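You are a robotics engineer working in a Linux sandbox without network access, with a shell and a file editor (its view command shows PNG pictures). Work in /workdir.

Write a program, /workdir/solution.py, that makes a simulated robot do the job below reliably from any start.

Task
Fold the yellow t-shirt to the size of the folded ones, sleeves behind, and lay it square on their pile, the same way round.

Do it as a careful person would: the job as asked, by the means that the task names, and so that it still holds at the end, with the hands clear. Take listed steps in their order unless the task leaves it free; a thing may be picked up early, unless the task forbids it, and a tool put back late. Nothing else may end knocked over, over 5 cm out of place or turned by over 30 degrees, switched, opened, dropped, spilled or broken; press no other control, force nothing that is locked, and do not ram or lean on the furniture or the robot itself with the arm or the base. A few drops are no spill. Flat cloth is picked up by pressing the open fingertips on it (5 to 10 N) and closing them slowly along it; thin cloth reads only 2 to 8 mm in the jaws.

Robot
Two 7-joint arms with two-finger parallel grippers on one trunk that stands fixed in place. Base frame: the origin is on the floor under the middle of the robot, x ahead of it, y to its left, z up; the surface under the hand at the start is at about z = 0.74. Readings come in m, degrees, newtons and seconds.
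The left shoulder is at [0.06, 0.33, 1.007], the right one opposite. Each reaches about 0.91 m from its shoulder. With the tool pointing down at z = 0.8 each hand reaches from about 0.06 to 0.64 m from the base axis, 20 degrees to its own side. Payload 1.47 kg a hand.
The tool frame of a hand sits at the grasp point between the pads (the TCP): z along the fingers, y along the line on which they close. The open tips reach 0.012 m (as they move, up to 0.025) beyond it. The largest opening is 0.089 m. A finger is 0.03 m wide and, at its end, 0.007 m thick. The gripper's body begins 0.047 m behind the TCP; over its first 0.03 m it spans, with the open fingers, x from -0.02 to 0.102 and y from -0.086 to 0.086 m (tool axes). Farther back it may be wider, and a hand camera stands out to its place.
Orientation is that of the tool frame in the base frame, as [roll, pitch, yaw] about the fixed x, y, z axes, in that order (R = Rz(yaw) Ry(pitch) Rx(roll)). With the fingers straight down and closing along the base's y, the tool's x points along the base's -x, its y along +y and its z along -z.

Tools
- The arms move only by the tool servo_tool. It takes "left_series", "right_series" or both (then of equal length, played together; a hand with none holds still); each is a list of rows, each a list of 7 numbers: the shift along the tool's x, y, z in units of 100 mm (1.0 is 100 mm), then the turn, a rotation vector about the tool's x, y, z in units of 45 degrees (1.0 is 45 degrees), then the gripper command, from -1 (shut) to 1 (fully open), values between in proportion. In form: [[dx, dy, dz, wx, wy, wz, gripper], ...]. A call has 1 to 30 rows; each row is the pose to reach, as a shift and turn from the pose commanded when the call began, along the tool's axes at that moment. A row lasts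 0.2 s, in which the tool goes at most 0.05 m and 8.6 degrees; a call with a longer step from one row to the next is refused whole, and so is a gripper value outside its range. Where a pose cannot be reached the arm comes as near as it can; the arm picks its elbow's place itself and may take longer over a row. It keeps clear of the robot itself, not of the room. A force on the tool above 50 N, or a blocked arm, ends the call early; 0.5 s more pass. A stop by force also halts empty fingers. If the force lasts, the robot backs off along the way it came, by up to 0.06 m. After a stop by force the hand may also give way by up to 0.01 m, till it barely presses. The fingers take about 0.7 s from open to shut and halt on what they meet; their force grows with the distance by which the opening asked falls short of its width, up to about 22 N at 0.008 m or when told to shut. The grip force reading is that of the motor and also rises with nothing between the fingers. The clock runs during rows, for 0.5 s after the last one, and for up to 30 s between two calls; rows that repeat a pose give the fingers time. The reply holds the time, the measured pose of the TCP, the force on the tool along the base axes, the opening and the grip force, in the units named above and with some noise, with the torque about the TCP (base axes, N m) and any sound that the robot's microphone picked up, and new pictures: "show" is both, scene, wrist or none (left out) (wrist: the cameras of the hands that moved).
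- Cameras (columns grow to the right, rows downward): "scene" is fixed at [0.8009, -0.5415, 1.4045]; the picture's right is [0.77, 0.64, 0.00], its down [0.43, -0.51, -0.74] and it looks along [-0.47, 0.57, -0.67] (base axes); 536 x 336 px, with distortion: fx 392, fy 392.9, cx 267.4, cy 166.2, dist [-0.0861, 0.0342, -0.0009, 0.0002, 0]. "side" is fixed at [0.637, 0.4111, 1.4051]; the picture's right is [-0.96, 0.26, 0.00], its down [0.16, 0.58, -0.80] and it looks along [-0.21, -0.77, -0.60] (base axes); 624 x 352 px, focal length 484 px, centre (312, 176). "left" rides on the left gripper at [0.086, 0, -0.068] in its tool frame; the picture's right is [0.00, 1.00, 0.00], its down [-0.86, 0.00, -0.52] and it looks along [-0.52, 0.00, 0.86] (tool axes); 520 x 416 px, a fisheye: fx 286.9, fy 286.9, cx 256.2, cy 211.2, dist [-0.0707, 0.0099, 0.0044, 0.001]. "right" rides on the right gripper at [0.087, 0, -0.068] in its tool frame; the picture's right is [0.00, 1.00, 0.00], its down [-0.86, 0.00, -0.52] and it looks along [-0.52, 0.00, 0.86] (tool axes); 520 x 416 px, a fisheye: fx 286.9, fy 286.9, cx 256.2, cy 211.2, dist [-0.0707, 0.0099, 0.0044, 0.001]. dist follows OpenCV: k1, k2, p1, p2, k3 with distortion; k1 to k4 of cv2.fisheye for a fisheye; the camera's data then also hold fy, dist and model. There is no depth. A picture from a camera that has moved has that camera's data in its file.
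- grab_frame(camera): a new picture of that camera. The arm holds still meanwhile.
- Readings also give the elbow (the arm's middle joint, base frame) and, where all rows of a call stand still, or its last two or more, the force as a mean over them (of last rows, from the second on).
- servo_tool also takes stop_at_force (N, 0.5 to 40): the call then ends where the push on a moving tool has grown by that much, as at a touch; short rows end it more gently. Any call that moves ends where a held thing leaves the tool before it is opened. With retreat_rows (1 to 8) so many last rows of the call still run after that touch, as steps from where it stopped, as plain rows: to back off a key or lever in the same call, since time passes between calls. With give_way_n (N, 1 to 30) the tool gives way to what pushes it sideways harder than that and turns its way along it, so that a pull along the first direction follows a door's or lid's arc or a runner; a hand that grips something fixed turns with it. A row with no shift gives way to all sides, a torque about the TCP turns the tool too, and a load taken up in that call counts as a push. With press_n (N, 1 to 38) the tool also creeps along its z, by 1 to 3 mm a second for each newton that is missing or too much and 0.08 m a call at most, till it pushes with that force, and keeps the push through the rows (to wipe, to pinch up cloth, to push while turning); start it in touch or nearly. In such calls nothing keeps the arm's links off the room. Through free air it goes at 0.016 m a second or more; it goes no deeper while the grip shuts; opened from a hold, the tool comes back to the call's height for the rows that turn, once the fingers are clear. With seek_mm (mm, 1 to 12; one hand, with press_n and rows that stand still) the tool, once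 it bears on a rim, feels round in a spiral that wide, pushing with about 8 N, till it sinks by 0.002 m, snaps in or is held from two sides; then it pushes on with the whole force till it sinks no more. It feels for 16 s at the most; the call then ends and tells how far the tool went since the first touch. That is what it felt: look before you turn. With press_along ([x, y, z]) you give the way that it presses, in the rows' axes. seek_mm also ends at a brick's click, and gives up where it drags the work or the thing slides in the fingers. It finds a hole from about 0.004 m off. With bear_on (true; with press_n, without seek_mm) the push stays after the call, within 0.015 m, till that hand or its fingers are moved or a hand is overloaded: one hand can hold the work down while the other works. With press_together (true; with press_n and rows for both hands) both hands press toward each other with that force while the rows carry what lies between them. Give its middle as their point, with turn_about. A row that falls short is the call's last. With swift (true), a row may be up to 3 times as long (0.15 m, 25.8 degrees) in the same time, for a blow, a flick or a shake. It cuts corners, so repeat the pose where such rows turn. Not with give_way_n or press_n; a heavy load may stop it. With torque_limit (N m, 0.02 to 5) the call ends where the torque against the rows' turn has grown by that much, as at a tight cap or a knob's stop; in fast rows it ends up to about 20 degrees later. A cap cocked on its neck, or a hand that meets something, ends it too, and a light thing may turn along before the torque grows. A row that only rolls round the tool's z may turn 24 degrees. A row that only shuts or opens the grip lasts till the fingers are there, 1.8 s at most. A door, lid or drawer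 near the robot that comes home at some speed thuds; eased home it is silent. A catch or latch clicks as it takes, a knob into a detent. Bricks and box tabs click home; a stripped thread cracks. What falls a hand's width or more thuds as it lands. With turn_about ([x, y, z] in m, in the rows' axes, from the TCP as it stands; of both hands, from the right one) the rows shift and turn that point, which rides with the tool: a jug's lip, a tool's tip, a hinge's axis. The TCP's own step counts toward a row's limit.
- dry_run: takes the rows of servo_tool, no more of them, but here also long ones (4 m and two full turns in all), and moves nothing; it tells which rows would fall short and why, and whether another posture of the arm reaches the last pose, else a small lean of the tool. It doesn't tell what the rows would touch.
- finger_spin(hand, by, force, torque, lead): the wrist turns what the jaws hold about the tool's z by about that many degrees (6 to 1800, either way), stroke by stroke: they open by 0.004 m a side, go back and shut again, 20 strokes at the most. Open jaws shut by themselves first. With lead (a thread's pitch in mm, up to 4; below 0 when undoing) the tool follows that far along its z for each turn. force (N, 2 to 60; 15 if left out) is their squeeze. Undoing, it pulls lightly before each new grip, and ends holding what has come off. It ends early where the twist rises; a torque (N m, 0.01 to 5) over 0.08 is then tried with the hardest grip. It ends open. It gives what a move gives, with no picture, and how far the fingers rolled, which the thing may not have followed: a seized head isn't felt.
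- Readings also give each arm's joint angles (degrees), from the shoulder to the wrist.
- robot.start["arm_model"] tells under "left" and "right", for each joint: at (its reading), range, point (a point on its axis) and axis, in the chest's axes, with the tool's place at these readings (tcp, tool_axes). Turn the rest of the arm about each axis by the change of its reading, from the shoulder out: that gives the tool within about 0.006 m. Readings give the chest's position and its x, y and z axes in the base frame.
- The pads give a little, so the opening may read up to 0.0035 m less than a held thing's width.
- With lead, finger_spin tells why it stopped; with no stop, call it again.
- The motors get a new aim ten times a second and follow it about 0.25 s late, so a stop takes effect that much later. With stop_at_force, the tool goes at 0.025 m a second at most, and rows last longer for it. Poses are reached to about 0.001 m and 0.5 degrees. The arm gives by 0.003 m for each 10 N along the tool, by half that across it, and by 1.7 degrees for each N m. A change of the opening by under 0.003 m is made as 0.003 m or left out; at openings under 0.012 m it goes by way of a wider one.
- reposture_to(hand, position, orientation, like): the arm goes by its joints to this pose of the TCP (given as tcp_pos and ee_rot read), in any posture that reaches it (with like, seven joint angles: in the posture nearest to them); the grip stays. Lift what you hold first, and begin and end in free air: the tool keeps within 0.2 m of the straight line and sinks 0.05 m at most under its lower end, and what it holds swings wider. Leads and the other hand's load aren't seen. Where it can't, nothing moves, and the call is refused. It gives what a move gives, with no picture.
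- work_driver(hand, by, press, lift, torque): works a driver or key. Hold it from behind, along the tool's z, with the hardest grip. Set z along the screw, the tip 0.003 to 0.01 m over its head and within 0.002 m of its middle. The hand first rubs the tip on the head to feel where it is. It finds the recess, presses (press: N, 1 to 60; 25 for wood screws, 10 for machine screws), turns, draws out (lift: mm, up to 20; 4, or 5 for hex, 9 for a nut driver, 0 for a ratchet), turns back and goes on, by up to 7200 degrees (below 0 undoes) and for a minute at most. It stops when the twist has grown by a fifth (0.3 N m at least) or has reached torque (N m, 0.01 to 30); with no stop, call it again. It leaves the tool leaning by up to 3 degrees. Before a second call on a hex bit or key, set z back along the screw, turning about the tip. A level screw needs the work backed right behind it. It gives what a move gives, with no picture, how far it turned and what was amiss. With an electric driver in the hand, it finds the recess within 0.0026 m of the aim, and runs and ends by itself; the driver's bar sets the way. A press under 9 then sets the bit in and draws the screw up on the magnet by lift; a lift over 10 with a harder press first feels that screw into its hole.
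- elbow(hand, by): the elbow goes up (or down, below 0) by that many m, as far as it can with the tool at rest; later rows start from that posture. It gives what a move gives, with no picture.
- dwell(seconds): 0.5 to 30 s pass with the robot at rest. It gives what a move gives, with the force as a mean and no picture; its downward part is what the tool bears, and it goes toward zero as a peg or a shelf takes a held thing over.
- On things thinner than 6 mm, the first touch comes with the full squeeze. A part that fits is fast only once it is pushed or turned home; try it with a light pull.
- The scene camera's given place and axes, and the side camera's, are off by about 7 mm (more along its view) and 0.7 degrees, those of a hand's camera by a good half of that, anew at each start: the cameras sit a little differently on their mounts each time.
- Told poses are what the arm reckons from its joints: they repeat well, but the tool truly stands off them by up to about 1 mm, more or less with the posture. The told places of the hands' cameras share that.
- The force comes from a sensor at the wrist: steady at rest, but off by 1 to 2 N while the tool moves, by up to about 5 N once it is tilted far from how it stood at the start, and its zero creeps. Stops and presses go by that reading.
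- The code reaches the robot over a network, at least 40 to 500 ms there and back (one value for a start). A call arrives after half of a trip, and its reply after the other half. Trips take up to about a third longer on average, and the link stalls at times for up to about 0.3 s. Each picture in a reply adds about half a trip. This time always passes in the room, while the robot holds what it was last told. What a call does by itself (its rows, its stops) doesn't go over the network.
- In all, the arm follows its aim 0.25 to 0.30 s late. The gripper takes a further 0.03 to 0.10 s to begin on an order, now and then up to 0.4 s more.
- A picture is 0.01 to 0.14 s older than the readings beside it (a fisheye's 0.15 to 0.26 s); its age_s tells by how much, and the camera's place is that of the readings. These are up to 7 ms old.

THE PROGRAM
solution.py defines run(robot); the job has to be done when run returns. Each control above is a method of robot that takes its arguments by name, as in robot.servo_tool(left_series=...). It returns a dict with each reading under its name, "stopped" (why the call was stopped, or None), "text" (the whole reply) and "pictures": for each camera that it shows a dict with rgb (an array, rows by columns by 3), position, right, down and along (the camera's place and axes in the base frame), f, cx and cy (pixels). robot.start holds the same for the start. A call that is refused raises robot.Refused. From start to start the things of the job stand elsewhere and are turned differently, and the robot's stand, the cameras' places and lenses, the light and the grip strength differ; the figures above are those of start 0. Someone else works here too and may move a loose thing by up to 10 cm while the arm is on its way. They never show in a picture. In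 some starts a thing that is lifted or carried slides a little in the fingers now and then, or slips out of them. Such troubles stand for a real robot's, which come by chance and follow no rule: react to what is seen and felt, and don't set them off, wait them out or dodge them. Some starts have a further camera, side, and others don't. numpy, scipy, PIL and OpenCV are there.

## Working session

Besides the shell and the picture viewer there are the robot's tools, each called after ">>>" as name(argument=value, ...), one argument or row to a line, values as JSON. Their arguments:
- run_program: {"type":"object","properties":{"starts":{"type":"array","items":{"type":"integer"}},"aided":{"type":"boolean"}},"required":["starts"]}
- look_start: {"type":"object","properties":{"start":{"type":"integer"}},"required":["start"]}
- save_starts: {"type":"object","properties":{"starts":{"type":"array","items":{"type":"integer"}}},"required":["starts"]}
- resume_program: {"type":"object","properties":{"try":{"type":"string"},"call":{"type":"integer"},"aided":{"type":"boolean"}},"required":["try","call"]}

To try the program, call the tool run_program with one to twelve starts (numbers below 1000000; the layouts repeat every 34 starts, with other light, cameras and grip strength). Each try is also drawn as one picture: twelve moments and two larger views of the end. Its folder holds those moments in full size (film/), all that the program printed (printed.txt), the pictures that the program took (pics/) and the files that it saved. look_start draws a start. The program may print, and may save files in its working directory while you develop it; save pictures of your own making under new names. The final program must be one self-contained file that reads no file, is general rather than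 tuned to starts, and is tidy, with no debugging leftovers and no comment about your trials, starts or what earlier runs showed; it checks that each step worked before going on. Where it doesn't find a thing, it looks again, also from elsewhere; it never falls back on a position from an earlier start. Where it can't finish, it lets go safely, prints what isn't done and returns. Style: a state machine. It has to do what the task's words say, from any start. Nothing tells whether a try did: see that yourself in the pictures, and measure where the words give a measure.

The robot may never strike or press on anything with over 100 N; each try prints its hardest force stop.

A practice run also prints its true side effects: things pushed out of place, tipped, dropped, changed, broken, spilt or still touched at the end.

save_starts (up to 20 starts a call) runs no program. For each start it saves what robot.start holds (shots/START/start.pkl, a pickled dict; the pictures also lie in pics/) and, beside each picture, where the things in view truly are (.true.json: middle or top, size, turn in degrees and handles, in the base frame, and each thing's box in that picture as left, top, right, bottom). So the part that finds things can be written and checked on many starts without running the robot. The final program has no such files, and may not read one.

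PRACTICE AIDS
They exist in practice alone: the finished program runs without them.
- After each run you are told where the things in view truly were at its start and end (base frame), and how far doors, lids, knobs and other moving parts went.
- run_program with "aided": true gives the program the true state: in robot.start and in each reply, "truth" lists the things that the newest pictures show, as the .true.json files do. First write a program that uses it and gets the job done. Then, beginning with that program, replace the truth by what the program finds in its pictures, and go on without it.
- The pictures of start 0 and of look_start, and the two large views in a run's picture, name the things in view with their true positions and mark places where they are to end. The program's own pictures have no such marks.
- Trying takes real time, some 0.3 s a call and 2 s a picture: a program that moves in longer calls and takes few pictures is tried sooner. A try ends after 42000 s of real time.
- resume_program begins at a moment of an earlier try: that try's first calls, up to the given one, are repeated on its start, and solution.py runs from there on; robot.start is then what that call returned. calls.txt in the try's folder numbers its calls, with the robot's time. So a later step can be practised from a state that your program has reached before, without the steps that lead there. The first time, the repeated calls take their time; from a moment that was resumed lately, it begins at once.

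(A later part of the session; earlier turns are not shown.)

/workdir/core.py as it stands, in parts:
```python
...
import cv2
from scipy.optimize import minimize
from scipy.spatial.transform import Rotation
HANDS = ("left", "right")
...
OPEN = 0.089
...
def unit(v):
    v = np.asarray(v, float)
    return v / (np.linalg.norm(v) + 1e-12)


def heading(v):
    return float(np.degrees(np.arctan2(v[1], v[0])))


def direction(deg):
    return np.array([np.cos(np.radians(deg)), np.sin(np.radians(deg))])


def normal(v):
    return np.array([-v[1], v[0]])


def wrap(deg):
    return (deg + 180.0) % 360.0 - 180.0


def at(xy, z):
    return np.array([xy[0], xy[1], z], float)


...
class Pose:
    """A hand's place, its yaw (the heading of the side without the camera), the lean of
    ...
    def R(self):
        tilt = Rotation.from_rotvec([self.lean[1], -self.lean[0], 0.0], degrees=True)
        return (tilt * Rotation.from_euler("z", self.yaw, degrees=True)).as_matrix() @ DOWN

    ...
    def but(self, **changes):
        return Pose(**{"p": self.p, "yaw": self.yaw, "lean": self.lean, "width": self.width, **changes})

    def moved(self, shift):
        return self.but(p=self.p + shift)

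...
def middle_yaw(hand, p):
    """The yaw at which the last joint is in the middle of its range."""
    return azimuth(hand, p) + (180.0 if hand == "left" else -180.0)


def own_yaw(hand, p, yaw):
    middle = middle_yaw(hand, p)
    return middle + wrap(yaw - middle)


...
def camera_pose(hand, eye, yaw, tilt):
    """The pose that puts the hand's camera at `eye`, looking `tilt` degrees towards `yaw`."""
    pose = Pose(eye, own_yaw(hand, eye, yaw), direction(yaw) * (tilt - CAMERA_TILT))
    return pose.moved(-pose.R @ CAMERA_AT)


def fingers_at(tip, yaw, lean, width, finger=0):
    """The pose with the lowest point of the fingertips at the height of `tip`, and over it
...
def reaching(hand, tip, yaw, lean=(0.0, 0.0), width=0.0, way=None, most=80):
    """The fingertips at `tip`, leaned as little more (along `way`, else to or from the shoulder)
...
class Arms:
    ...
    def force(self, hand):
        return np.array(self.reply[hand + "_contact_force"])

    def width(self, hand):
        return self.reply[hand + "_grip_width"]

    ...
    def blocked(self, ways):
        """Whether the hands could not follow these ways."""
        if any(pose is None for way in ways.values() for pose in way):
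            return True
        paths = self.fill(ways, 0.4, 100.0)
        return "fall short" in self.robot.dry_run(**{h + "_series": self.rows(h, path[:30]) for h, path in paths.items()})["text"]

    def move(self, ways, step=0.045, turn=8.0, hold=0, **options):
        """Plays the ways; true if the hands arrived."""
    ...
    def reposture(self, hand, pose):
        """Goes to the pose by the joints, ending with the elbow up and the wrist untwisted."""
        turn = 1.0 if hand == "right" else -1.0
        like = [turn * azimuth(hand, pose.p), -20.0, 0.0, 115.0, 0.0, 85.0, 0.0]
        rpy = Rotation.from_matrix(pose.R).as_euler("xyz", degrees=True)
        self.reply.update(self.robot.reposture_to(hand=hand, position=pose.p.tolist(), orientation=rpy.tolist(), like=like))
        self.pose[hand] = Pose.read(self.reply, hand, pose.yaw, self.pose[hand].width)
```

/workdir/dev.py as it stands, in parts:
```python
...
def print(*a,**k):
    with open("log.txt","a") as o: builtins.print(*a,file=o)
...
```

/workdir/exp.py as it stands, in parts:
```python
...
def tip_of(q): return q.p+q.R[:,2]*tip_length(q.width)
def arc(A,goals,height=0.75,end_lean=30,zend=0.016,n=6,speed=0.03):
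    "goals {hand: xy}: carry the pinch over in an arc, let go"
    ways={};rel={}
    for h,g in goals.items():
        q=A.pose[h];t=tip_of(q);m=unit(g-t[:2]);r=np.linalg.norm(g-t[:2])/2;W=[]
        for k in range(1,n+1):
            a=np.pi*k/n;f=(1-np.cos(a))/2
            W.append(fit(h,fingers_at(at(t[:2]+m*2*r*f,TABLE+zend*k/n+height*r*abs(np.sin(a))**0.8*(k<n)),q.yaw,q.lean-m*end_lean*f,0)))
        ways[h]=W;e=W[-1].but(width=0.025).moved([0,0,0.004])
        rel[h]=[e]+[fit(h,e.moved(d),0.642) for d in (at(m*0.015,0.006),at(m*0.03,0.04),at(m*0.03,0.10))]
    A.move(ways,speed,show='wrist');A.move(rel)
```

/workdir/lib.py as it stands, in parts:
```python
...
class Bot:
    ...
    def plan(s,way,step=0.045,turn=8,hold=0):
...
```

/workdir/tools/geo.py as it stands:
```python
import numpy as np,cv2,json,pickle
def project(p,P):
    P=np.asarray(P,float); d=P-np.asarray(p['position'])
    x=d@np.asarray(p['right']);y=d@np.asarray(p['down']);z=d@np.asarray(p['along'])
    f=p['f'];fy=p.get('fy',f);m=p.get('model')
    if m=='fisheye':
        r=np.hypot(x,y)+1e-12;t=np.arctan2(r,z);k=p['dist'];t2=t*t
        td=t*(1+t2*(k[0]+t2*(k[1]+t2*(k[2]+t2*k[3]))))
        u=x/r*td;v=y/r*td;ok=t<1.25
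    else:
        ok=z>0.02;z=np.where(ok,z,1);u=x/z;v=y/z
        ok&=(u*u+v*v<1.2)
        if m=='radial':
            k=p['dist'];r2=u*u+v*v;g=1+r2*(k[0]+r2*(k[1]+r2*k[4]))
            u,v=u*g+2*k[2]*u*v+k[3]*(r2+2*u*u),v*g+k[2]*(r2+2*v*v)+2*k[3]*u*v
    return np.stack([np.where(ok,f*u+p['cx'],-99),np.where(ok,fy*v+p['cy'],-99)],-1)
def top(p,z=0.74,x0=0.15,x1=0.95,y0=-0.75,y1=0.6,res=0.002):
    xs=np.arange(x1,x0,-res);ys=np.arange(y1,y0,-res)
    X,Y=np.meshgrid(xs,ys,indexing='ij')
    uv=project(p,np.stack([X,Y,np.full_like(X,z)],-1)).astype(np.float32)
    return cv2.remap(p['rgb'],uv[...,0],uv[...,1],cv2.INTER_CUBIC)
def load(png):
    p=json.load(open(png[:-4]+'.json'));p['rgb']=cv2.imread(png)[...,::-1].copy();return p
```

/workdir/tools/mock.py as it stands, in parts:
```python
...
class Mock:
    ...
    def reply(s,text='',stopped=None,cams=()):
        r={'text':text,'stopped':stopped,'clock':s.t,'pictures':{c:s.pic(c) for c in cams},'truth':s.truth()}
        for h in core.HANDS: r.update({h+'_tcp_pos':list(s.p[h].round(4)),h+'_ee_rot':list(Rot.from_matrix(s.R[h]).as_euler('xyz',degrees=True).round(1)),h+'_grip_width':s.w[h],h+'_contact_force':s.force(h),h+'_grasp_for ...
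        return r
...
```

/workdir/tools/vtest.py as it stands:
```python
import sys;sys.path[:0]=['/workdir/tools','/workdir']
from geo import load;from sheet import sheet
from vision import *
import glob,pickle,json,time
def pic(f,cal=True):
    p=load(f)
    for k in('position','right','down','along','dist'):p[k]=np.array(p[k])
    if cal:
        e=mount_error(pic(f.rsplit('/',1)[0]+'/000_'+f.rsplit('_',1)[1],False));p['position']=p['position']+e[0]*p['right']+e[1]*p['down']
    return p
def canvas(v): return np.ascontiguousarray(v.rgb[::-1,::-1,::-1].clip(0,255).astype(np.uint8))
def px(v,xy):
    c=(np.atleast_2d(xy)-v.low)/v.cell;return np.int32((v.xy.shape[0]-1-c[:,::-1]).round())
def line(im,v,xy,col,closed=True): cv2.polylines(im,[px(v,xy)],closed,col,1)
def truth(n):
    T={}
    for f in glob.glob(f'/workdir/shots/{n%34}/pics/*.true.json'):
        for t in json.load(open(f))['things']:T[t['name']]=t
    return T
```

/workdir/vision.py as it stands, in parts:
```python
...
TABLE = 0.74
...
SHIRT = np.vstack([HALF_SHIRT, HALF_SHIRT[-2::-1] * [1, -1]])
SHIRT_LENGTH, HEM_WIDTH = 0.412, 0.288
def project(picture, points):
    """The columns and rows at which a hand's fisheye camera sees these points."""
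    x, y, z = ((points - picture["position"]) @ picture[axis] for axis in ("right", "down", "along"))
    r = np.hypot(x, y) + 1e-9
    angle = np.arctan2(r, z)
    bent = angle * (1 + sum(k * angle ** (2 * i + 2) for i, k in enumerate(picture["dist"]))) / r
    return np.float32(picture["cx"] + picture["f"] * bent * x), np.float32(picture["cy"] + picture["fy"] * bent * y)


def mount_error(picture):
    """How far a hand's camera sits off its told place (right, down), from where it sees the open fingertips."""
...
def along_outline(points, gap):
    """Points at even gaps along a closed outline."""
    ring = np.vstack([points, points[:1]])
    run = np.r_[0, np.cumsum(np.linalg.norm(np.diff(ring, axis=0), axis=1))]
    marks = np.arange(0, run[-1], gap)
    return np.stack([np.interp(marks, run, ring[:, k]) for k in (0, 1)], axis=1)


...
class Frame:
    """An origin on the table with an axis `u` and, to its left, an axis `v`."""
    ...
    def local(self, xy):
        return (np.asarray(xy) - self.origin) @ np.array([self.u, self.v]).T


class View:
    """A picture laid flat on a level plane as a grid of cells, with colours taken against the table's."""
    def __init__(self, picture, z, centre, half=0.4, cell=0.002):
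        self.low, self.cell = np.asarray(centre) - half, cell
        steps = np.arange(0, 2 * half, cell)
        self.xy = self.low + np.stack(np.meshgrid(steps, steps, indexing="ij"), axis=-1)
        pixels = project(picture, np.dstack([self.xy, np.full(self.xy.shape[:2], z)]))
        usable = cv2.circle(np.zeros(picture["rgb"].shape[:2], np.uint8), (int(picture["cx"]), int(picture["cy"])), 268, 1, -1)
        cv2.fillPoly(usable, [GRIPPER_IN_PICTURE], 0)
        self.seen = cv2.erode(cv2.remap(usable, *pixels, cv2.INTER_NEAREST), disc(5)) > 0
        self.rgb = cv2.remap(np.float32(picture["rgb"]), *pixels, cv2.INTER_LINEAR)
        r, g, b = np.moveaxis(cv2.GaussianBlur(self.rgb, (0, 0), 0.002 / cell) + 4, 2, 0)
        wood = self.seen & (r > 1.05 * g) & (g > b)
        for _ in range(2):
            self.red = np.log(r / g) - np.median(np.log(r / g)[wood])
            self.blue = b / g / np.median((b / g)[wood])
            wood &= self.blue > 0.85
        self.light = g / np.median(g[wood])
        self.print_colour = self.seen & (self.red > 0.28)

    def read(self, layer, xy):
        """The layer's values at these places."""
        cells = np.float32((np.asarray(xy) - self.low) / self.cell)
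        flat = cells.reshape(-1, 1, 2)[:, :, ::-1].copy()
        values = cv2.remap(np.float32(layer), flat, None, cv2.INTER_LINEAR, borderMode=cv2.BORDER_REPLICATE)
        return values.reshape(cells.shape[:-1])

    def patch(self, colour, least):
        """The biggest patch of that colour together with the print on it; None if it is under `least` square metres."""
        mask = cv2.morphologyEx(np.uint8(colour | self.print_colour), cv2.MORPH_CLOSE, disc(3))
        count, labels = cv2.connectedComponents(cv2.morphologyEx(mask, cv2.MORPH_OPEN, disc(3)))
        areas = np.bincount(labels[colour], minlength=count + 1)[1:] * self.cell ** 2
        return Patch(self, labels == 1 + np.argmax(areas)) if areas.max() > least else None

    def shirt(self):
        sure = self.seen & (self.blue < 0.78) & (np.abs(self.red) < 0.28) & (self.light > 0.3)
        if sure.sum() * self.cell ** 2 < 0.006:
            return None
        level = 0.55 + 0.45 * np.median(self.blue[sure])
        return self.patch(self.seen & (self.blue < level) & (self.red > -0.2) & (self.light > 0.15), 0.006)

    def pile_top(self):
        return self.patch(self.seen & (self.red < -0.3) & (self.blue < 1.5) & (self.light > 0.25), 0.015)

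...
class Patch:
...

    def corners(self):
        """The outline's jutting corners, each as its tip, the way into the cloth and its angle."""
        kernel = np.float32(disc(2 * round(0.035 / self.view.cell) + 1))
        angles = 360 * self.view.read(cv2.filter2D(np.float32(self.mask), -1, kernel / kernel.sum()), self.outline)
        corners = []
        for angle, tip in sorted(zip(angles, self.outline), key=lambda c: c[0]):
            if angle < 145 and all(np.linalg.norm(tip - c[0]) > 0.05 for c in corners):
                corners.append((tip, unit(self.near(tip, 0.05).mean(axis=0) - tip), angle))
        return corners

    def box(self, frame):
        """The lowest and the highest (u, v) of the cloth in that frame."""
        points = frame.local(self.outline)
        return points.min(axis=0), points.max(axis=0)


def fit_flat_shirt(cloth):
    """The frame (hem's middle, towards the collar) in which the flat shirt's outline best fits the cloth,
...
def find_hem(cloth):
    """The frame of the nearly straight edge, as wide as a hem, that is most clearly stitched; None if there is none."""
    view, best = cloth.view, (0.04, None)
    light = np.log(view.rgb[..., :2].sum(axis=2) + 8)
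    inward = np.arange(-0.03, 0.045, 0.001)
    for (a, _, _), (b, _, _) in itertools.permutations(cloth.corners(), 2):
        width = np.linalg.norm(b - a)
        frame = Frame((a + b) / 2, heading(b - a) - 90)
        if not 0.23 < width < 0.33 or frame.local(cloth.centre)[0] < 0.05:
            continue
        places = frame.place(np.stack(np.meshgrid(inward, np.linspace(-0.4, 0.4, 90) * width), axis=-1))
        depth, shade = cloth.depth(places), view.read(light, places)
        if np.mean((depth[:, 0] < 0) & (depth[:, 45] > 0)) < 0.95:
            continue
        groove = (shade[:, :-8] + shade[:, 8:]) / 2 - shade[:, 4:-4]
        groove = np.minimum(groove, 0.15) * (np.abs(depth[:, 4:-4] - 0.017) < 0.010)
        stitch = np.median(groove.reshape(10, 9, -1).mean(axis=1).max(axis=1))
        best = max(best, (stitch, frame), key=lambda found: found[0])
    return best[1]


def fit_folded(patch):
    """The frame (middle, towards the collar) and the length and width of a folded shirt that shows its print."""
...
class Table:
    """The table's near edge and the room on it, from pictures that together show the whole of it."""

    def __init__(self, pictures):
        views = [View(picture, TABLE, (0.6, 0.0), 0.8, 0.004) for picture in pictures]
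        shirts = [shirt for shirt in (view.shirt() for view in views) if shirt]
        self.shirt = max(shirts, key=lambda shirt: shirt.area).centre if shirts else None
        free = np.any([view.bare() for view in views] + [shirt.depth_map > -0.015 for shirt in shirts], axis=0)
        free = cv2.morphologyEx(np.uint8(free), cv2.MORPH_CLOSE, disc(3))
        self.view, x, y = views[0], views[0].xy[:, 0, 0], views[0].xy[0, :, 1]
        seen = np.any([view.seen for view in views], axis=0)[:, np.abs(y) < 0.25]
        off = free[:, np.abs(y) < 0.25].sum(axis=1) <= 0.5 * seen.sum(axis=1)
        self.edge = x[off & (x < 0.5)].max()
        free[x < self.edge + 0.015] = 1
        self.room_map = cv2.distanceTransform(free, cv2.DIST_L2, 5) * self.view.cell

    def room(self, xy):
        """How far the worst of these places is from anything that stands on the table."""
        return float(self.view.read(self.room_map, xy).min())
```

View /tmp/a.png

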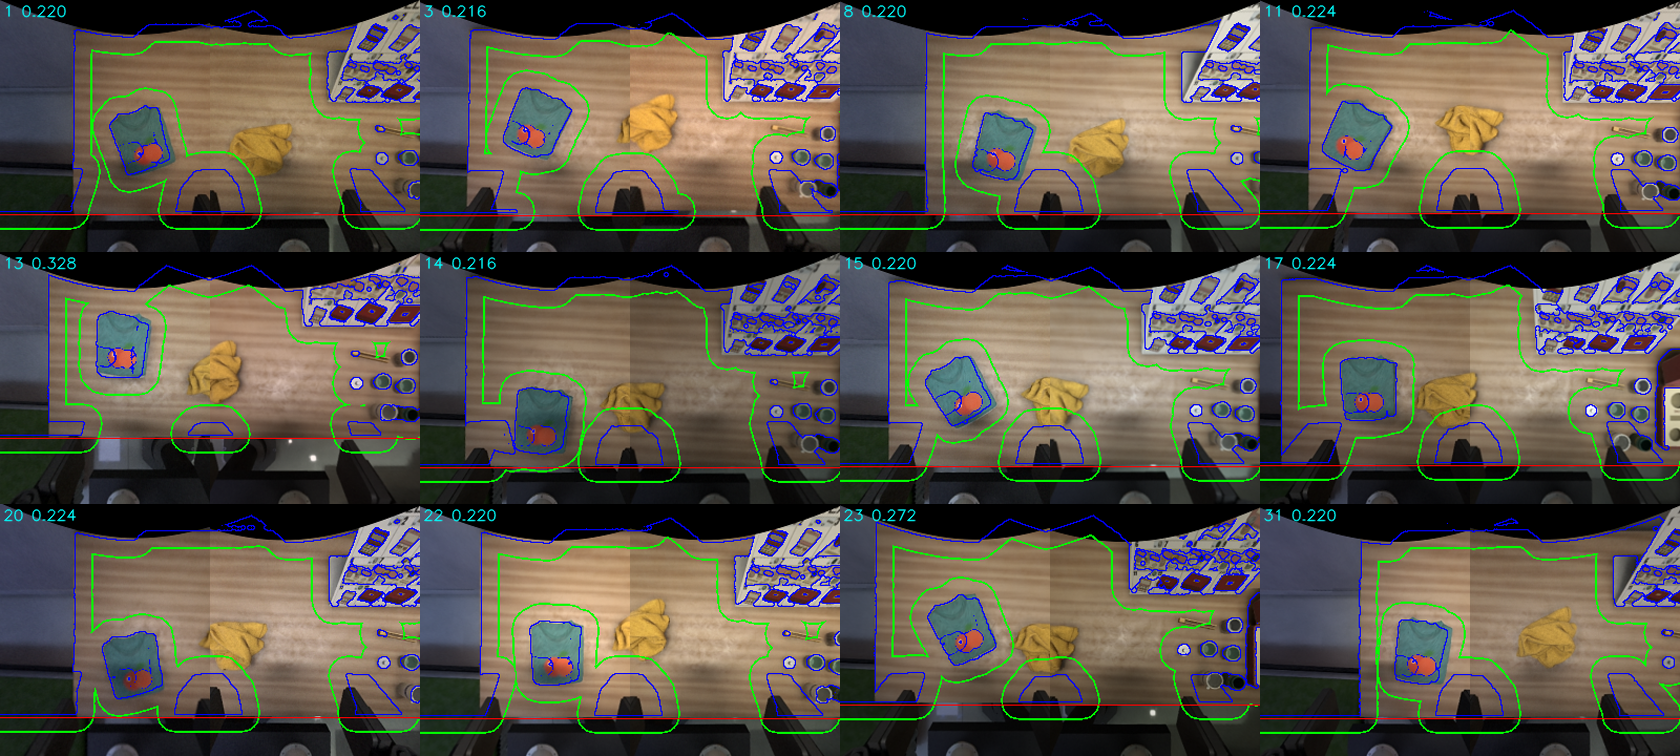

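```bash
cd /workdir; cat > job.py <<'E'
from vision import *
from dev import print

P = dict(corner=0.029, hem_inset=0.010, hem_depth=0.022, hem_width=0.04, hem_meet=0.0, hem_tilt=4, hem_skew=0, lay="straight", relax=0.005,
         order="hs", flat=0.75, carry_depth=0.04, carry_tilt=10, carry_meet=0.0, beyond=0.035, end_lean=25, hem_x=0.31, turn=False, relays=0)

# ---------------------------------------------------------------- handling cloth

PARK = {"left": np.array([0.27, 0.50, 1.13]), "right": np.array([0.27, -0.50, 1.13])}
HOVER, HANG = 0.10, 0.44
PRESS, GIVE = 5.5, 0.0003
ONE_LAYER, TWO_LAYERS = 0.001, 0.0025


class Trouble(Exception):
    """A step did not work."""


class Grip:
    """A pinch: the fingertips come down at `inner` and `outer` and meet at that share of the way between them.
    With a tilt, the inner finger stays higher, on top of the cloth."""

    def __init__(self, inner, outer, meet=0.0, tilt=0.0, z=TABLE):
        self.inner, self.outer, self.tilt, self.z = inner, outer, tilt, z
        self.spot = inner + meet * (outer - inner)
        self.inward, self.width = unit(inner - outer), float(np.linalg.norm(inner - outer))

    def poses(self, hand, splay=(0.0, 0.0)):
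        """The open hand on the cloth, in each way round that the arm reaches, the more upright first."""
        poses = []
        for side in (90, -90):
            yaw = own_yaw(hand, self.spot, heading(self.inward) + side)
            middle, lean = at((self.inner + self.outer) / 2, self.z + 0.05), self.inward * self.tilt + splay
            found = [reaching(hand, middle, yaw, lean, self.width, way, most) for way, most in ((direction(yaw), 50), (None, 25))]
            found = [pose for pose in found if pose and pose.lean @ direction(yaw) < 20]
            if found:
                poses.append(self.shut(min(found, key=lambda pose: np.hypot(*(pose.lean - lean)) + 2 * abs((pose.lean - lean) @ self.inward)), 0))
        return sorted(poses, key=lambda pose: np.hypot(*pose.lean) + 0.2 * abs(pose.yaw - middle_yaw(hand, pose.p)))

    def shut(self, pose, share):
        """The hand when it has shut by that share."""
        tip = at(self.inner + share * (self.spot - self.inner), self.z)
        return fingers_at(tip, pose.yaw, pose.lean, self.width * (1 - share), np.sign(pose.R[:2, 1] @ self.inward))


def corner_grip(tip, inward, angle):
    """Across a corner, where it is about as wide as the open fingers."""
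    spot = tip + inward * np.clip(P["corner"] / np.tan(np.radians(angle / 2)), 0.014, 0.03)
    return Grip(spot + 0.025 * normal(inward), spot - 0.025 * normal(inward), meet=0.5)


def edge_grip(cloth, place, inward, depth, width, **details):
    """Over the cloth's edge where the line through `place` along `inward` meets it."""
    frame = Frame(place, heading(inward))
    line = np.arange(-0.08, 0.08, 0.001)
    inside = cloth.depth(frame.place(np.stack(np.meshgrid(line, np.linspace(-0.012, 0.012, 7)), axis=-1))) > 0
    if not inside.any():
        raise Trouble("there is no cloth where its edge should be")
    edges = line[np.argmax(inside[inside.any(axis=1)], axis=1)]
    inner = np.median(edges) + depth
    return Grip(frame.place([inner, 0]), frame.place([max(min(inner - width, edges.min() - 0.008), inner - OPEN), 0]), **details)


def hem_grip(cloth, hem, side):
    """Over the hem, with the fingers just covering the side seam, so that both layers are caught."""
    points = hem.local(cloth.cells)
    points = points[(points[:, 0] < 0.07) & (side * points[:, 1] > 0.08)]
    if not len(points):
        raise Trouble("a corner of the hem is not there")
    corner = points[np.argmax(side * points[:, 1] - points[:, 0])]
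    seam = (side * points[np.abs(points[:, 0] - corner[0] - 0.015) < 0.006, 1]).max(initial=side * corner[1])
    inward = direction(hem.angle - side * P["hem_skew"])
    return edge_grip(cloth, hem.place([corner[0] + 0.015, side * (seam - P["hem_inset"])]), inward, P["hem_depth"], P["hem_width"], tilt=P["hem_tilt"], meet=P["hem_meet"])


class Hands(Arms):
    """Looks, pinches and lets go with the hands."""

    def __init__(self, robot):
        super().__init__(robot)
        self.mount = {hand: mount_error(robot.start["pictures"][hand]) for hand in HANDS}

    def go(self, ways, *args, **options):
        if not self.move(ways, *args, **options):
            raise Trouble(self.reply["stopped"] or "a hand did not arrive")

    def travel(self, poses, **options):
        """Empty hands go quickly to these poses; a hand without one goes out of the way."""
        ways = {h: poses.get(h) or Pose(PARK[h], middle_yaw(h, PARK[h])) for h in HANDS
                if h in poses or np.linalg.norm(self.pose[h].p - PARK[h]) > 0.05}
        self.go(ways, 0.12, 20, swift=True, **options)

    def picture(self, hand):
        """The picture that came with the last move, with the camera's place put right."""
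        picture = {key: np.array(value) for key, value in self.reply["pictures"][hand].items()}
        picture["position"] = picture["position"] + self.mount[hand] @ [picture["right"], picture["down"]]
        return picture

    def look(self, eyes, tilt):
        """Pictures from the hands' cameras at these places, looking down and a little towards the robot."""
        self.travel({h: camera_pose(h, eye, 180, tilt) for h, eye in eyes.items()}, hold=2, show="wrist")
        return [self.picture(h) for h in eyes]

    def pinch(self, grips, poses, cloth, least):
        """Presses the open fingertips on the cloth and shuts them along it."""
        self.travel({h: pose.moved([0, 0, HOVER]) for h, pose in poses.items()}, hold=1, show="wrist")
        for hand, grip in grips.items():
            if not cloth.still_there(self.picture(hand), grip.spot):
                raise Trouble("the cloth has been moved")
        free = {h: self.force(h)[2] for h in grips}
        self.go({h: [pose.moved([0, 0, 0.012]), pose] for h, pose in poses.items()}, [0.045, 0.007], show="wrist")
        sink = dict.fromkeys(grips, 0.0)
        for _ in range(5):
            push = {h: self.force(h)[2] - free[h] for h in grips}
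            for h in grips:
                sink[h] += 0.002 if push[h] < 1.5 else GIVE * (np.clip(push[h], PRESS, 2 * PRESS) - push[h])
            if min(push.values()) >= 1.5:
                break
            self.go({h: pose.moved([0, 0, -sink[h]]) for h, pose in poses.items()})
        else:
            raise Trouble("the fingers do not feel the table")
        self.go({h: [grip.shut(poses[h], share).moved([0, 0, -sink[h]]) for share in (0.15, 0.4, 0.7, 1)] for h, grip in grips.items()}, show="wrist")
        if min(self.width(h) for h in grips) < least:
            raise Trouble("the pinch caught too little cloth")

    def holding(self):
        return [h for h in HANDS if self.pose[h].width < 0.005 and self.width(h) > ONE_LAYER]

    def let_go(self, away, width=0.03):
        """Opens the hands and draws them off the cloth, each along its direction and then up."""
        ways = {}
        for hand, way in away.items():
            pose = self.pose[hand]
            tip = pose.tip + at(way * width / 2, -0.013 * abs(pose.R[2, 0]))
            steps = ((0.0, 0.0), (0.012, 0.005), (0.025, 0.035), (0.025, HOVER))
            ways[hand] = [reaching(hand, tip + at(way * s, rise), pose.yaw, pose.lean, width) for s, rise in steps]
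        self.go(ways)

    def clear(self):
        """Opens the hands wherever they are and lifts them clear of the cloth."""
        low = [h for h in HANDS if self.pose[h].p[2] < TABLE + 0.2 or self.pose[h].width < 0.005]
        ways = {}
        for hand in low:
            pose = self.pose[hand].but(width=max(self.pose[hand].width, 0.04))
            ways[hand] = [pose.moved([0, 0, 0.004]), reaching(hand, at(pose.tip, max(pose.tip[2], TABLE + 0.2)), pose.yaw, width=0.04) or pose]
        if ways:
            self.move(ways)


# ---------------------------------------------------------------- the job

class Job:
    """Each state looks, does one step of the job and names the state that comes next."""

    def __init__(self, robot):
        self.hands = Hands(robot)
        self.table = self.pile = self.pile_size = self.pile_height = None
        self.cloth = self.shirt_at = self.hem = self.body = None
        self.last_corners = []

    # -- looking

    def look_round(self):
        return self.hands.look({"left": at((0.5, 0.17), TABLE + 0.55), "right": at((0.5, -0.17), TABLE + 0.55)}, 8)

    def find_shirt(self, height=0.5, z=TABLE + 0.004):
        """Looks at the shirt from above, again and from elsewhere until the whole of it is in view."""
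        for tilt in (16, 22, 10, 16):
            hand = "left" if self.shirt_at[1] > 0.1 else "right" if self.shirt_at[1] < -0.3 else max(HANDS, key=lambda h: self.hands.pose[h].p[0])
            eye = at((np.clip(self.shirt_at[0], 0.42, 0.6), self.shirt_at[1]), min(z + height, TABLE + 0.56))
            self.cloth = View(*self.hands.look({hand: eye}, tilt), z, self.shirt_at).shirt()
            if self.cloth and not self.cloth.cut_off:
                self.shirt_at = self.cloth.centre
                return self.cloth
            height += 0.06
            self.shirt_at = self.cloth.centre if self.cloth else Table(self.look_round()).shirt
            if self.shirt_at is None:
                break
        raise Unfinished("the yellow shirt is not in view")

    def find_pile(self, near):
        """Measures the top of the pile from two sides; the print on it gives its height."""
        x = np.clip(near[0], 0.42, 0.58)
        pictures = [self.hands.look({"left": at((x, near[1] + shift), TABLE + 0.42)}, 8)[0] for shift in (0.1, -0.1)]

        def tops(z):
            found = [View(picture, z, near, 0.3).pile_top() for picture in pictures]
            if not all(top and top.shows_print and not top.cut_off for top in found):
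                raise Trouble("the pile is not wholly in view")
            return found

        levels = TABLE + np.array([0.04, 0.08])
        gaps = [np.subtract(*(top.print_cells[:, 1].mean() for top in tops(z))) for z in levels]
        self.pile_height = np.polyfit(gaps, levels, 1)[1]
        frames, sizes = zip(*map(fit_folded, tops(self.pile_height)))
        self.pile = Frame(np.mean([f.origin for f in frames], axis=0), heading(sum(f.u for f in frames)))
        self.pile_size = np.mean(sizes, axis=0) + 0.004
        print("pile", self.pile.origin.round(4), round(self.pile.angle, 1), self.pile_size.round(4), round(self.pile_height, 4))

    def places(self, angles):
        """Frames in which the shirt can lie flat on the table, the roomiest and handiest first."""
        rim, rated = along_outline(SHIRT, 0.02), []
        for angle in angles:
            nearest = Frame((0, 0), angle).place(rim)[:, 0].min()
            for y in np.arange(-0.5, 0.3, 0.01):
                frame = Frame((max(self.table.edge + 0.035, P["hem_x"]) - nearest, y), angle)
                crowding = max(0.0, 0.09 - self.table.room(frame.place(rim)))
                rated.append((100 * crowding ** 2 + abs(frame.place([0.2, 0])[1]) + 0.004 * abs(angle - np.median(angles)), frame))
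        return [frame for _, frame in sorted(rated, key=lambda r: r[0])]

    # -- moving the cloth

    def hang_and_lay(self, grips, across, place, travel, least, style="straight"):
        """Takes the shirt up with both hands, draws it taut and lays it down so that it trails along `place.u`
        from `place.origin`. `across` gives for each grip the way towards the other one in the cloth."""
        hands = self.hands
        side = {"left": place.v, "right": -place.v}
        gap = max(0.2, np.linalg.norm(grips["left"].spot - grips["right"].spot) - 0.02)

        def hold(yaws, u, height, gap):
            return {h: reaching(h, at(place.place([u, 0]) + side[h] * gap / 2, TABLE + height), yaws[h]) for h in HANDS}

        def joined(*stations):
            return {h: [station[h] for station in stations] for h in HANDS}

        options = []
        for pair in itertools.product(*(grips[h].poses(h) for h in HANDS)):
            poses = dict(zip(HANDS, pair))
            yaws = {h: poses[h].yaw + wrap(heading(-side[h]) - heading(across[h])) for h in HANDS}
            twist = sum(max(0, abs(yaw - middle_yaw(h, p)) - 120) for h in HANDS
                        for yaw, p in ((poses[h].yaw, poses[h].p), (yaws[h], place.origin + side[h] * 0.15)))
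            options.append((twist + sum(np.hypot(*pose.lean) for pose in pair), poses, yaws))
        options.sort(key=lambda option: option[0])
        for start, (_, poses, yaws) in itertools.product((travel, travel - 0.03, travel - 0.06), options):
            above = {h: pose.moved([0, 0, HOVER]) for h, pose in poses.items()}
            raised = {h: reaching(h, at(grips[h].spot, TABLE + HOVER), poses[h].yaw, poses[h].lean) for h in HANDS}
            wide = max(gap + 0.06, 0.3)
            if not hands.blocked(joined(above, poses, raised, hold(yaws, start, HANG, gap), hold(yaws, start, HANG, wide),
                                        hold(yaws, start / 2, HANG / 2, wide), hold(yaws, 0, 0.012, wide))):
                break
        else:
            raise Trouble("the arms cannot take the shirt up by these corners")
        print("lay", place.origin.round(3), place.angle, start, {h: (grips[h].spot.round(3).tolist(), round(poses[h].yaw), round(yaws[h]), poses[h].lean.round().tolist()) for h in HANDS})
        hands.pinch(grips, poses, self.cloth, least)
        self.shirt_at = place.place([0.2, 0])
        hands.go(joined(raised, hold(yaws, start, HANG, gap)))
        wider = [hold(yaws, start, HANG, g) for g in np.arange(gap + 0.04, 0.56, 0.04)]
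        wider = list(itertools.takewhile(lambda station: all(station.values()), wider))
        hands.move(joined(*wider), 0.02, stop_at_force=2.0, show="both")
        if len(hands.holding()) < 2:
            raise Trouble("the shirt slipped from the fingers")
        gap = np.linalg.norm(hands.pose["left"].tip - hands.pose["right"].tip) - P["relax"]
        print("taut", round(gap + P["relax"], 3))
        if style == "shake":
            hands.go(joined(*[hold(yaws, start, HANG + dz, gap) for dz in (0.09, 0.09, -0.01, -0.01, 0.09, 0.09, -0.01, -0.01, 0.0)]), 0.14, 24, swift=True)
        if style == "fling":
            back = start - 0.26
            hands.go(joined(hold(yaws, back, HANG, gap)))
            hands.go(joined(hold(yaws, start - 0.13, HANG, gap), hold(yaws, start - 0.02, HANG - 0.03, gap), hold(yaws, start - 0.08, HANG - 0.14, gap),
                            hold(yaws, start - 0.18, HANG - 0.23, gap), hold(yaws, start - 0.28, HANG - 0.32, gap)), 0.149, 25.5, swift=True)
            path = ((0.02, 0.035), (0.0, 0.012))
        elif style == "steep":
            path = ((start - 0.08, HANG - 0.10), (start - 0.20, HANG - 0.27), (start - 0.30, HANG - 0.37), (0.02, 0.025), (0.0, 0.012))
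        else:
            path = [(start + (0.015 - start) * f, HANG + (0.025 - HANG) * f) for f in (0, 0.33, 0.66, 1)] + [(0.0, 0.012)]
        if style == "fast":
            hands.go(joined(*[hold(yaws, u, height, gap) for u, height in path]), 0.1, 20, swift=True)
        else:
            hands.go(joined(*[hold(yaws, u, height, gap) for u, height in path]), 0.04)
        hands.let_go(dict.fromkeys(HANDS, -place.u))

    def arc(self, hand, grip, pose, goal, drop, lean):
        """The way of a pinch in an arc over to `goal`, where it ends low and leaning back towards the fold."""
        way, radius = unit(goal - grip.spot), np.linalg.norm(goal - grip.spot) / 2
        poses = []
        for angle in np.linspace(0, np.pi, 9)[1:]:
            share = (1 - np.cos(angle)) / 2
            height = drop * angle / np.pi + 0.75 * radius * abs(np.sin(angle)) ** 0.8
            poses.append(reaching(hand, at(grip.spot + way * 2 * radius * share, TABLE + height), pose.yaw, pose.lean - way * lean * share))
        return poses

    def fold(self, choices, drop, least):
        """Makes a fold with the first of these choices that the arms can follow.
        A choice gives for each hand that takes part its grip, its pose there and its goal."""
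        hands = self.hands
        for choice, lean in itertools.product(choices, (25, 0)):
            arcs = {h: self.arc(h, *plan, drop, lean) for h, plan in choice.items()}
            ways = {h: [choice[h][1].moved([0, 0, HOVER]), choice[h][1]] + arcs[h] if h in choice
                    else [Pose(PARK[h], middle_yaw(h, PARK[h]))] for h in HANDS}
            if not hands.blocked(ways):
                break
        else:
            raise Trouble("the arms cannot make this fold")
        print("fold", lean, {h: (g.spot.round(3).tolist(), round(q.yaw), q.lean.round().tolist(), goal.round(3).tolist()) for h, (g, q, goal) in choice.items()})
        hands.pinch({h: plan[0] for h, plan in choice.items()}, {h: plan[1] for h, plan in choice.items()}, self.cloth, least)
        hands.go(arcs, 0.04)
        hands.let_go({h: unit(goal - grip.spot) for h, (grip, _, goal) in choice.items()}, 0.025)

    def lower(self):
        """Lays down, drawn out lengthwise, whatever still hangs from a hand, and clears the hands."""
        hands = self.hands
        held = [h for h in hands.holding() if hands.pose[h].p[2] > TABLE + 0.12]
        if len(held) == 1:
            hand, other = held[0], HANDS[held[0] == "left"]
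            place, sign = self.places([0])[0], 1 if hand == "left" else -1
            yaw = hands.pose[hand].yaw
            hands.move({other: Pose(PARK[other], middle_yaw(other, PARK[other]))})
            way = [reaching(hand, at(place.place([0.2, sign * v]), TABLE + height), yaw) for v, height in ((-0.2, 0.5), (0, 0.25), (0.2, 0.02))]
            self.shirt_at = place.place([0.2, 0])
            hands.move({hand: way})
        elif held:
            hands.move({h: reaching(h, at(hands.pose[h].tip, TABLE + 0.1), hands.pose[h].yaw) or hands.pose[h] for h in held})
        hands.clear()

    # -- states

    def survey(self):
        """Finds the table, the shirt and the pile."""
        for hand in HANDS:
            self.hands.reposture(hand, Pose(PARK[hand], middle_yaw(hand, PARK[hand])))
        pictures = self.look_round()
        self.table = Table(pictures)
        tops = [top for top in (View(p, TABLE + 0.06, (0.6, 0), 0.8, 0.004).pile_top() for p in pictures) if top and top.shows_print]
        if self.table.shirt is None or not tops:
            raise Trouble("the shirt or the pile is not in view")
        self.shirt_at = self.table.shirt
        self.find_pile(tops[0].centre)
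        return "assess"

    def assess(self):
        """Tells from the way the shirt lies what it needs next."""
        cloth = self.find_shirt()
        self.body, fit = fit_flat_shirt(cloth)
        self.hem = find_hem(cloth) or (self.body if fit > 0.55 else None)
        print("assess fit", round(fit, 2), self.body.origin.round(3), round(self.body.angle), "print", cloth.shows_print, "hem", self.hem and (self.hem.origin.round(3), round(self.hem.angle)), "area", round(cloth.area, 4))
        if fit > P["flat"] and not cloth.shows_print and abs(self.body.angle) < 30 and not P["turn"]:
            P["relays"] -= 1
            if P["relays"] < 0:
                return "fold_side"
        return "lay_by_hem" if self.hem else "spread"

    def spread(self):
        """Opens a heap out by the two corners that lie farthest apart."""
        def worth(pair):
            again = all(any(np.linalg.norm(tip - last) < 0.05 for last in self.last_corners) for tip, _, _ in pair)
            return np.linalg.norm(pair[0][0] - pair[1][0]) - again

        pairs = list(itertools.combinations(self.cloth.corners(), 2))
        if not pairs:
            raise Trouble("the heap shows no two corners")
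        pair = sorted(max(pairs, key=worth), key=lambda corner: -corner[0][1])
        self.last_corners = [tip for tip, _, _ in pair]
        place = Frame(self.places([0])[0].place([0.01, 0]), 0)
        self.hang_and_lay({h: corner_grip(*corner) for h, corner in zip(HANDS, pair)},
                          {h: corner[1] for h, corner in zip(HANDS, pair)}, place, 0.42, ONE_LAYER)
        self.last_corners = [self.hands.pose[h].tip[:2] + 0.03 * place.u for h in HANDS]
        return "assess"

    def lay_by_hem(self):
        """Hangs the shirt by its hem and lays it on its front, collar away from the robot.
        Where that would cross the arms, it is first laid down sideways."""
        hem = self.hem
        side = -1 if self.cloth.shows_print else 1
        place = self.places(range(-10, 11, 5))[0]
        if side * hem.v[1] < -0.45:
            side, place = -side, self.places(range(70, 91, 5))[0]
        elif P["turn"] and abs(hem.angle) < 30:
            place = self.places([P["turn"]])[0]
            P["turn"] = False
        sides = {"left": side, "right": -side}
        P["lays"] = P.get("lays", -1) + 1
        P.update(P["later"][P["lays"] % len(P["later"])] if P.get("later") else {})
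        self.hang_and_lay({h: hem_grip(self.cloth, hem, s) for h, s in sides.items()}, {h: -s * hem.v for h, s in sides.items()},
                          Frame(place.place([0.015, 0]), place.angle), 0.435, TWO_LAYERS, P["lay"])
        return "assess"

    def fold_side(self):
        """Folds over onto the back the next part that sticks out beyond the pile's width."""
        body, half = self.body, self.pile_size[1] / 2
        low, high = self.cloth.box(body)
        if not (low[0] > -0.04 and low[1] < 0.03 - half and high[1] > half - 0.03 and abs(high[0] - SHIRT_LENGTH) < 0.035):
            return "assess"
        points = body.local(self.cloth.outline)
        zones = {"h": (-0.04, 0.07), "s": (0.21, SHIRT_LENGTH), "m": (0.07, 0.21)}
        for side, zone in [(s, z) for s in (1, -1) for z in P["order"]] + [(1, "m"), (-1, "m")]:
            start, end = zones[zone]
            part = points[(start < points[:, 0]) & (points[:, 0] < end)] * [1, side]
            if part[:, 1].max() > half + 0.014:
                break
        else:
            print("strip", low.round(3), high.round(3))
            return "fold_hem"
        part = part[part[:, 1] > max(half, part[:, 1].max() - 0.025)]
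        station = part[:, 0].min() + 0.014 if zone == "h" else np.median(part[:, 0])
        out = part[:, 1].max()
        grip = edge_grip(self.cloth, body.place([station, side * out]), -side * body.v, min(0.02, 0.5 * (out - half) + 0.004), 0.03, tilt=2)
        u, v = body.local(grip.spot)
        goal = body.place([u, 2 * side * half - v])
        print("side", side, zone, round(out, 3))
        order = HANDS if side > 0 else HANDS[::-1]
        self.fold([{h: (grip, pose, goal)} for h in order for pose in grip.poses(h)], 0.014, ONE_LAYER)
        self.find_shirt()
        return "fold_side"

    def fold_hem(self):
        """Folds the hem up towards the collar, to the pile's length."""
        body = self.body
        low, high = self.cloth.box(body)
        points = body.local(self.cloth.outline)
        points = points[points[:, 0] < low[0] + 0.05]
        middle, half = (points[:, 1].max() + points[:, 1].min()) / 2, np.ptp(points[:, 1]) / 2
        line = high[0] - self.pile_size[0] + 0.008
        plans = {}
        for hand, side in zip(HANDS, (1, -1)):
            grip = edge_grip(self.cloth, body.place([low[0], middle + side * max(half - 0.018, 0.072)]), body.u, 0.025, 0.04, tilt=4)
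            u, v = body.local(grip.spot)
            goal = body.place([2 * line - u, v + (low[1] + high[1]) / 2 - middle])
            plans[hand] = [(grip, pose, goal) for pose in grip.poses(hand, -side * body.v * 10) if direction(pose.yaw) @ body.v * side < 0]
        self.fold([dict(zip(HANDS, pair)) for pair in itertools.product(*plans.values())], 0.022, TWO_LAYERS)
        self.shirt_at = body.place([line + self.pile_size[0] / 2, 0])
        return "carry"

    def carry(self):
        """Takes the packet by its fold, turns it and draws it over the pile's collar end onto the pile, front up."""
        hands, hand = self.hands, "left"
        self.find_pile(self.pile.origin)
        cloth = self.find_shirt(0.35, TABLE + 0.012)
        low, high = cloth.box(self.body)
        print("packet", (high - low).round(3), low.round(3), high.round(3))
        if np.abs(high - low - self.pile_size).max() > 0.04:
            return "assess"
        fold = self.body.place([low[0], (low[1] + high[1]) / 2])
        depth = P["carry_depth"]
        self.put_on_pile(edge_grip(cloth, fold, self.body.u, depth, depth + 0.015, tilt=P["carry_tilt"], meet=P["carry_meet"]), -self.pile.u, depth * (1 - P["carry_meet"]))
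        return "check"

    def put_on_pile(self, grip, inward, held):
        """`inward` is the way that the grip's inner side is to face at the pile; `held` is how much of the packet it has gathered."""
        hands, hand, pile, top = self.hands, "left", self.pile, self.pile_height
        length = self.pile_size[0]
        free = length - held
        start, end = length / 2 + P["beyond"], -length / 2 + held * 0.7
        for pose, lean in itertools.product(grip.poses(hand), (P["end_lean"], 10, 0)):
            yaw = own_yaw(hand, pile.origin, pose.yaw + heading(inward) - heading(grip.inward))
            lift = [reaching(hand, at(grip.spot + grip.inward * u, grip.z + z), pose.yaw, pose.lean) for u, z in ((0.005, 0.04), (0.04, 0.13), (0.1, 0.26))]
            over = [reaching(hand, at(pile.place([start, 0]), top + length + 0.04), yaw)]
            lay = [reaching(hand, at(pile.place([u, 0]), top + z), yaw, pile.u * lean * share) for u, z, share in
                   ((start, free - 0.025, 0), (start - 0.07, free - 0.06, 0.5), (start - 0.15, 0.06, 1), (end + 0.025, 0.02, 1), (end, 0.012, 1))]
            leave = [reaching(hand, at(pile.place([end - 0.055, 0]), top + 0.05), yaw, pile.u * lean)]
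            if not hands.blocked({hand: [pose.moved([0, 0, HOVER]), pose] + lift + over + lay + leave, "right": [Pose(PARK["right"], middle_yaw("right", PARK["right"]))]}):
                break
        else:
            raise Trouble("the arm cannot carry the packet to the pile")
        print("carry", round(pose.yaw), round(yaw), pose.lean.round(), lean, lay[-1].lean.round())
        hands.pinch({hand: grip}, {hand: pose}, self.cloth, 2 * TWO_LAYERS)
        hands.go({hand: lift}, 0.035)
        hands.go({hand: over + lay[:1]}, 0.035, hold=2, show="both")
        hands.go({hand: lay[1:]}, 0.03, show="both")
        self.shirt_at = pile.origin
        hands.let_go({hand: -pile.u}, 0.05)

    def check(self):
        """Measures the shirt against the pile."""
        cloth = self.find_shirt(0.33, self.pile_height + 0.015)
        low, high = cloth.box(self.pile)
        print("result", (low + self.pile_size / 2).round(3), (high - self.pile_size / 2).round(3), cloth.shows_print and (round(wrap(fit_folded(cloth)[0].angle - self.pile.angle), 1), fit_folded(cloth)[1].round(3)))
        self.hands.travel({}, show="both")
        return None


class Unfinished(Exception):
    """The job cannot be finished."""


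TRIES = {"survey": 3, "assess": 20, "spread": 6, "lay_by_hem": 7, "fold_side": 16, "fold_hem": 4, "carry": 4, "check": 4}


def run(robot):
    job, state, visits = Job(robot), "survey", dict.fromkeys(TRIES, 0)
    try:
        while state:
            visits[state] += 1
            if visits[state] > TRIES[state]:
                raise Unfinished(f"the step {state} did not work")
            print("STATE", state)
            try:
                state = getattr(job, state)()
            except (Trouble, robot.Refused) as trouble:
                print(f"TROUBLE {state}: {trouble}")
                job.lower()
                if state in ("spread", "lay_by_hem"):
                    state = "assess"
                elif state in ("fold_side", "fold_hem"):
                    job.find_shirt()
                    state = "fold_side"
    except Unfinished as reason:
        job.lower()
        print(f"The shirt is not folded on the pile: {reason}.")
E
python3 - <<'E'
s=open('/workdir/vision.py').read()
s=s.replace('''    def corners(self):''','''    def still_there(self, picture, xy):
        """Whether a new picture shows the cloth round that place as this one does."""
        view = View(picture, self.view.z, xy, 0.2)
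        now, near = view.shirt(), view.seen & (view.light > 0.3) & (np.linalg.norm(view.xy - xy, axis=2) < 0.06)
        depth = self.depth(view.xy)
        sure = near & (np.abs(depth) > 0.008)
        return now is not None and np.sum((now.mask != (depth > 0))[sure]) <= 0.2 * sure.sum()

    def corners(self):''')
s=s.replace("self.low, self.cell = np.asarray(centre) - half, cell","self.low, self.cell, self.z = np.asarray(centre) - half, cell, z")
open('/workdir/vision.py','w').write(s)
E
sed -n '/def read/,/return values/p' vision.py
```

```text
    def read(self, layer, xy):
        """The layer's values at these places."""
        cells = np.float32((np.asarray(xy) - self.low) / self.cell)
        flat = cells.reshape(-1, 1, 2)[:, :, ::-1].copy()
        values = cv2.remap(np.float32(layer), flat, None, cv2.INTER_LINEAR, borderMode=cv2.BORDER_REPLICATE)
        return values.reshape(cells.shape[:-1])
```

```bash
cd /workdir; python3 - <<'E'
s=open('vision.py').read()
a=s.index("        cells = np.float32((np.asarray(xy) - self.low)");b=s.index("    def patch(")
s=s[:a]+'''        cells = np.moveaxis((np.asarray(xy) - self.low) / self.cell, -1, 0)
        return map_coordinates(layer, cells, order=1, mode="nearest")

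'''+s[b:]
open('vision.py','w').write(s)
s=open('core.py').read()
s=s.replace("from scipy.optimize","from scipy.ndimage import map_coordinates\nfrom scipy.optimize")
open('core.py','w').write(s)
E
cat > /tmp/t4.py <<'E'
import sys;sys.path.insert(0,'/workdir/tools')
from vtest import *
d='/workdir/runs/006_start20/pics/'
T=truth(20);sh=T['yellow t-shirt'];c=np.array(sh['centre'][:2]);a=heading(np.array(sh['neck'][:2])-c)
heap=View(pic(d+'004_right.png'),.745,c).shirt();s1=View(pic(d+'016_right.png'),.745,(.45,-.1)).shirt()
pickle.dump({'heap':Frame(c,a).local(heap.outline),'s1':s1.outline-[.30,-.122],'hem':(find_hem(s1).origin-[.30,-.122],find_hem(s1).angle)},open('/workdir/tools/shapes.pkl','wb'))
print(T.keys());print(T['folded teal t-shirt']);print([ (k,v.get('centre') or v.get('top'),v.get('size')) for k,v in T.items()])
E
python3 /tmp/t4.py | cut -c1-2500; cat runs/006_start20/pics/004_right.json
```

```text
dict_keys(['yellow t-shirt', 'folded teal t-shirt', 'folded cream t-shirt', 'folded blue t-shirt', 'caddy stopper'])
{'name': 'folded teal t-shirt', 'centre': [0.428, 0.285, 0.792], 'size': [0.189, 0.229, 0.021], 'yaw': -77.0, 'tilt': 0, 'foot_top_z': [0.782, 0.802], 'box': [359, -11, 506, 173]}
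[('yellow t-shirt', [0.504, -0.101, 0.766], None), ('folded teal t-shirt', [0.428, 0.285, 0.792], [0.189, 0.229, 0.021]), ('folded cream t-shirt', [0.428, 0.289, 0.771], [0.189, 0.229, 0.021]), ('folded blue t-shirt', [0.436, 0.286, 0.75], [0.189, 0.229, 0.021]), ('caddy stopper', [0.43, -0.66, 0.75], [0.043, 0.043, 0.021])]
{"position": [0.5045, -0.2789, 1.2897], "right": [-0.0022, -1.0, -0.0019], "down": [-0.9905, 0.0019, 0.1376], "along": [-0.1376, 0.0022, -0.9905], "f": 286.9, "cx": 256.2, "cy": 211.2, "fy": 286.9, "dist": [-0.0707, 0.0099, 0.0044, 0.001], "model": "fisheye", "age_s": 0.207}
```

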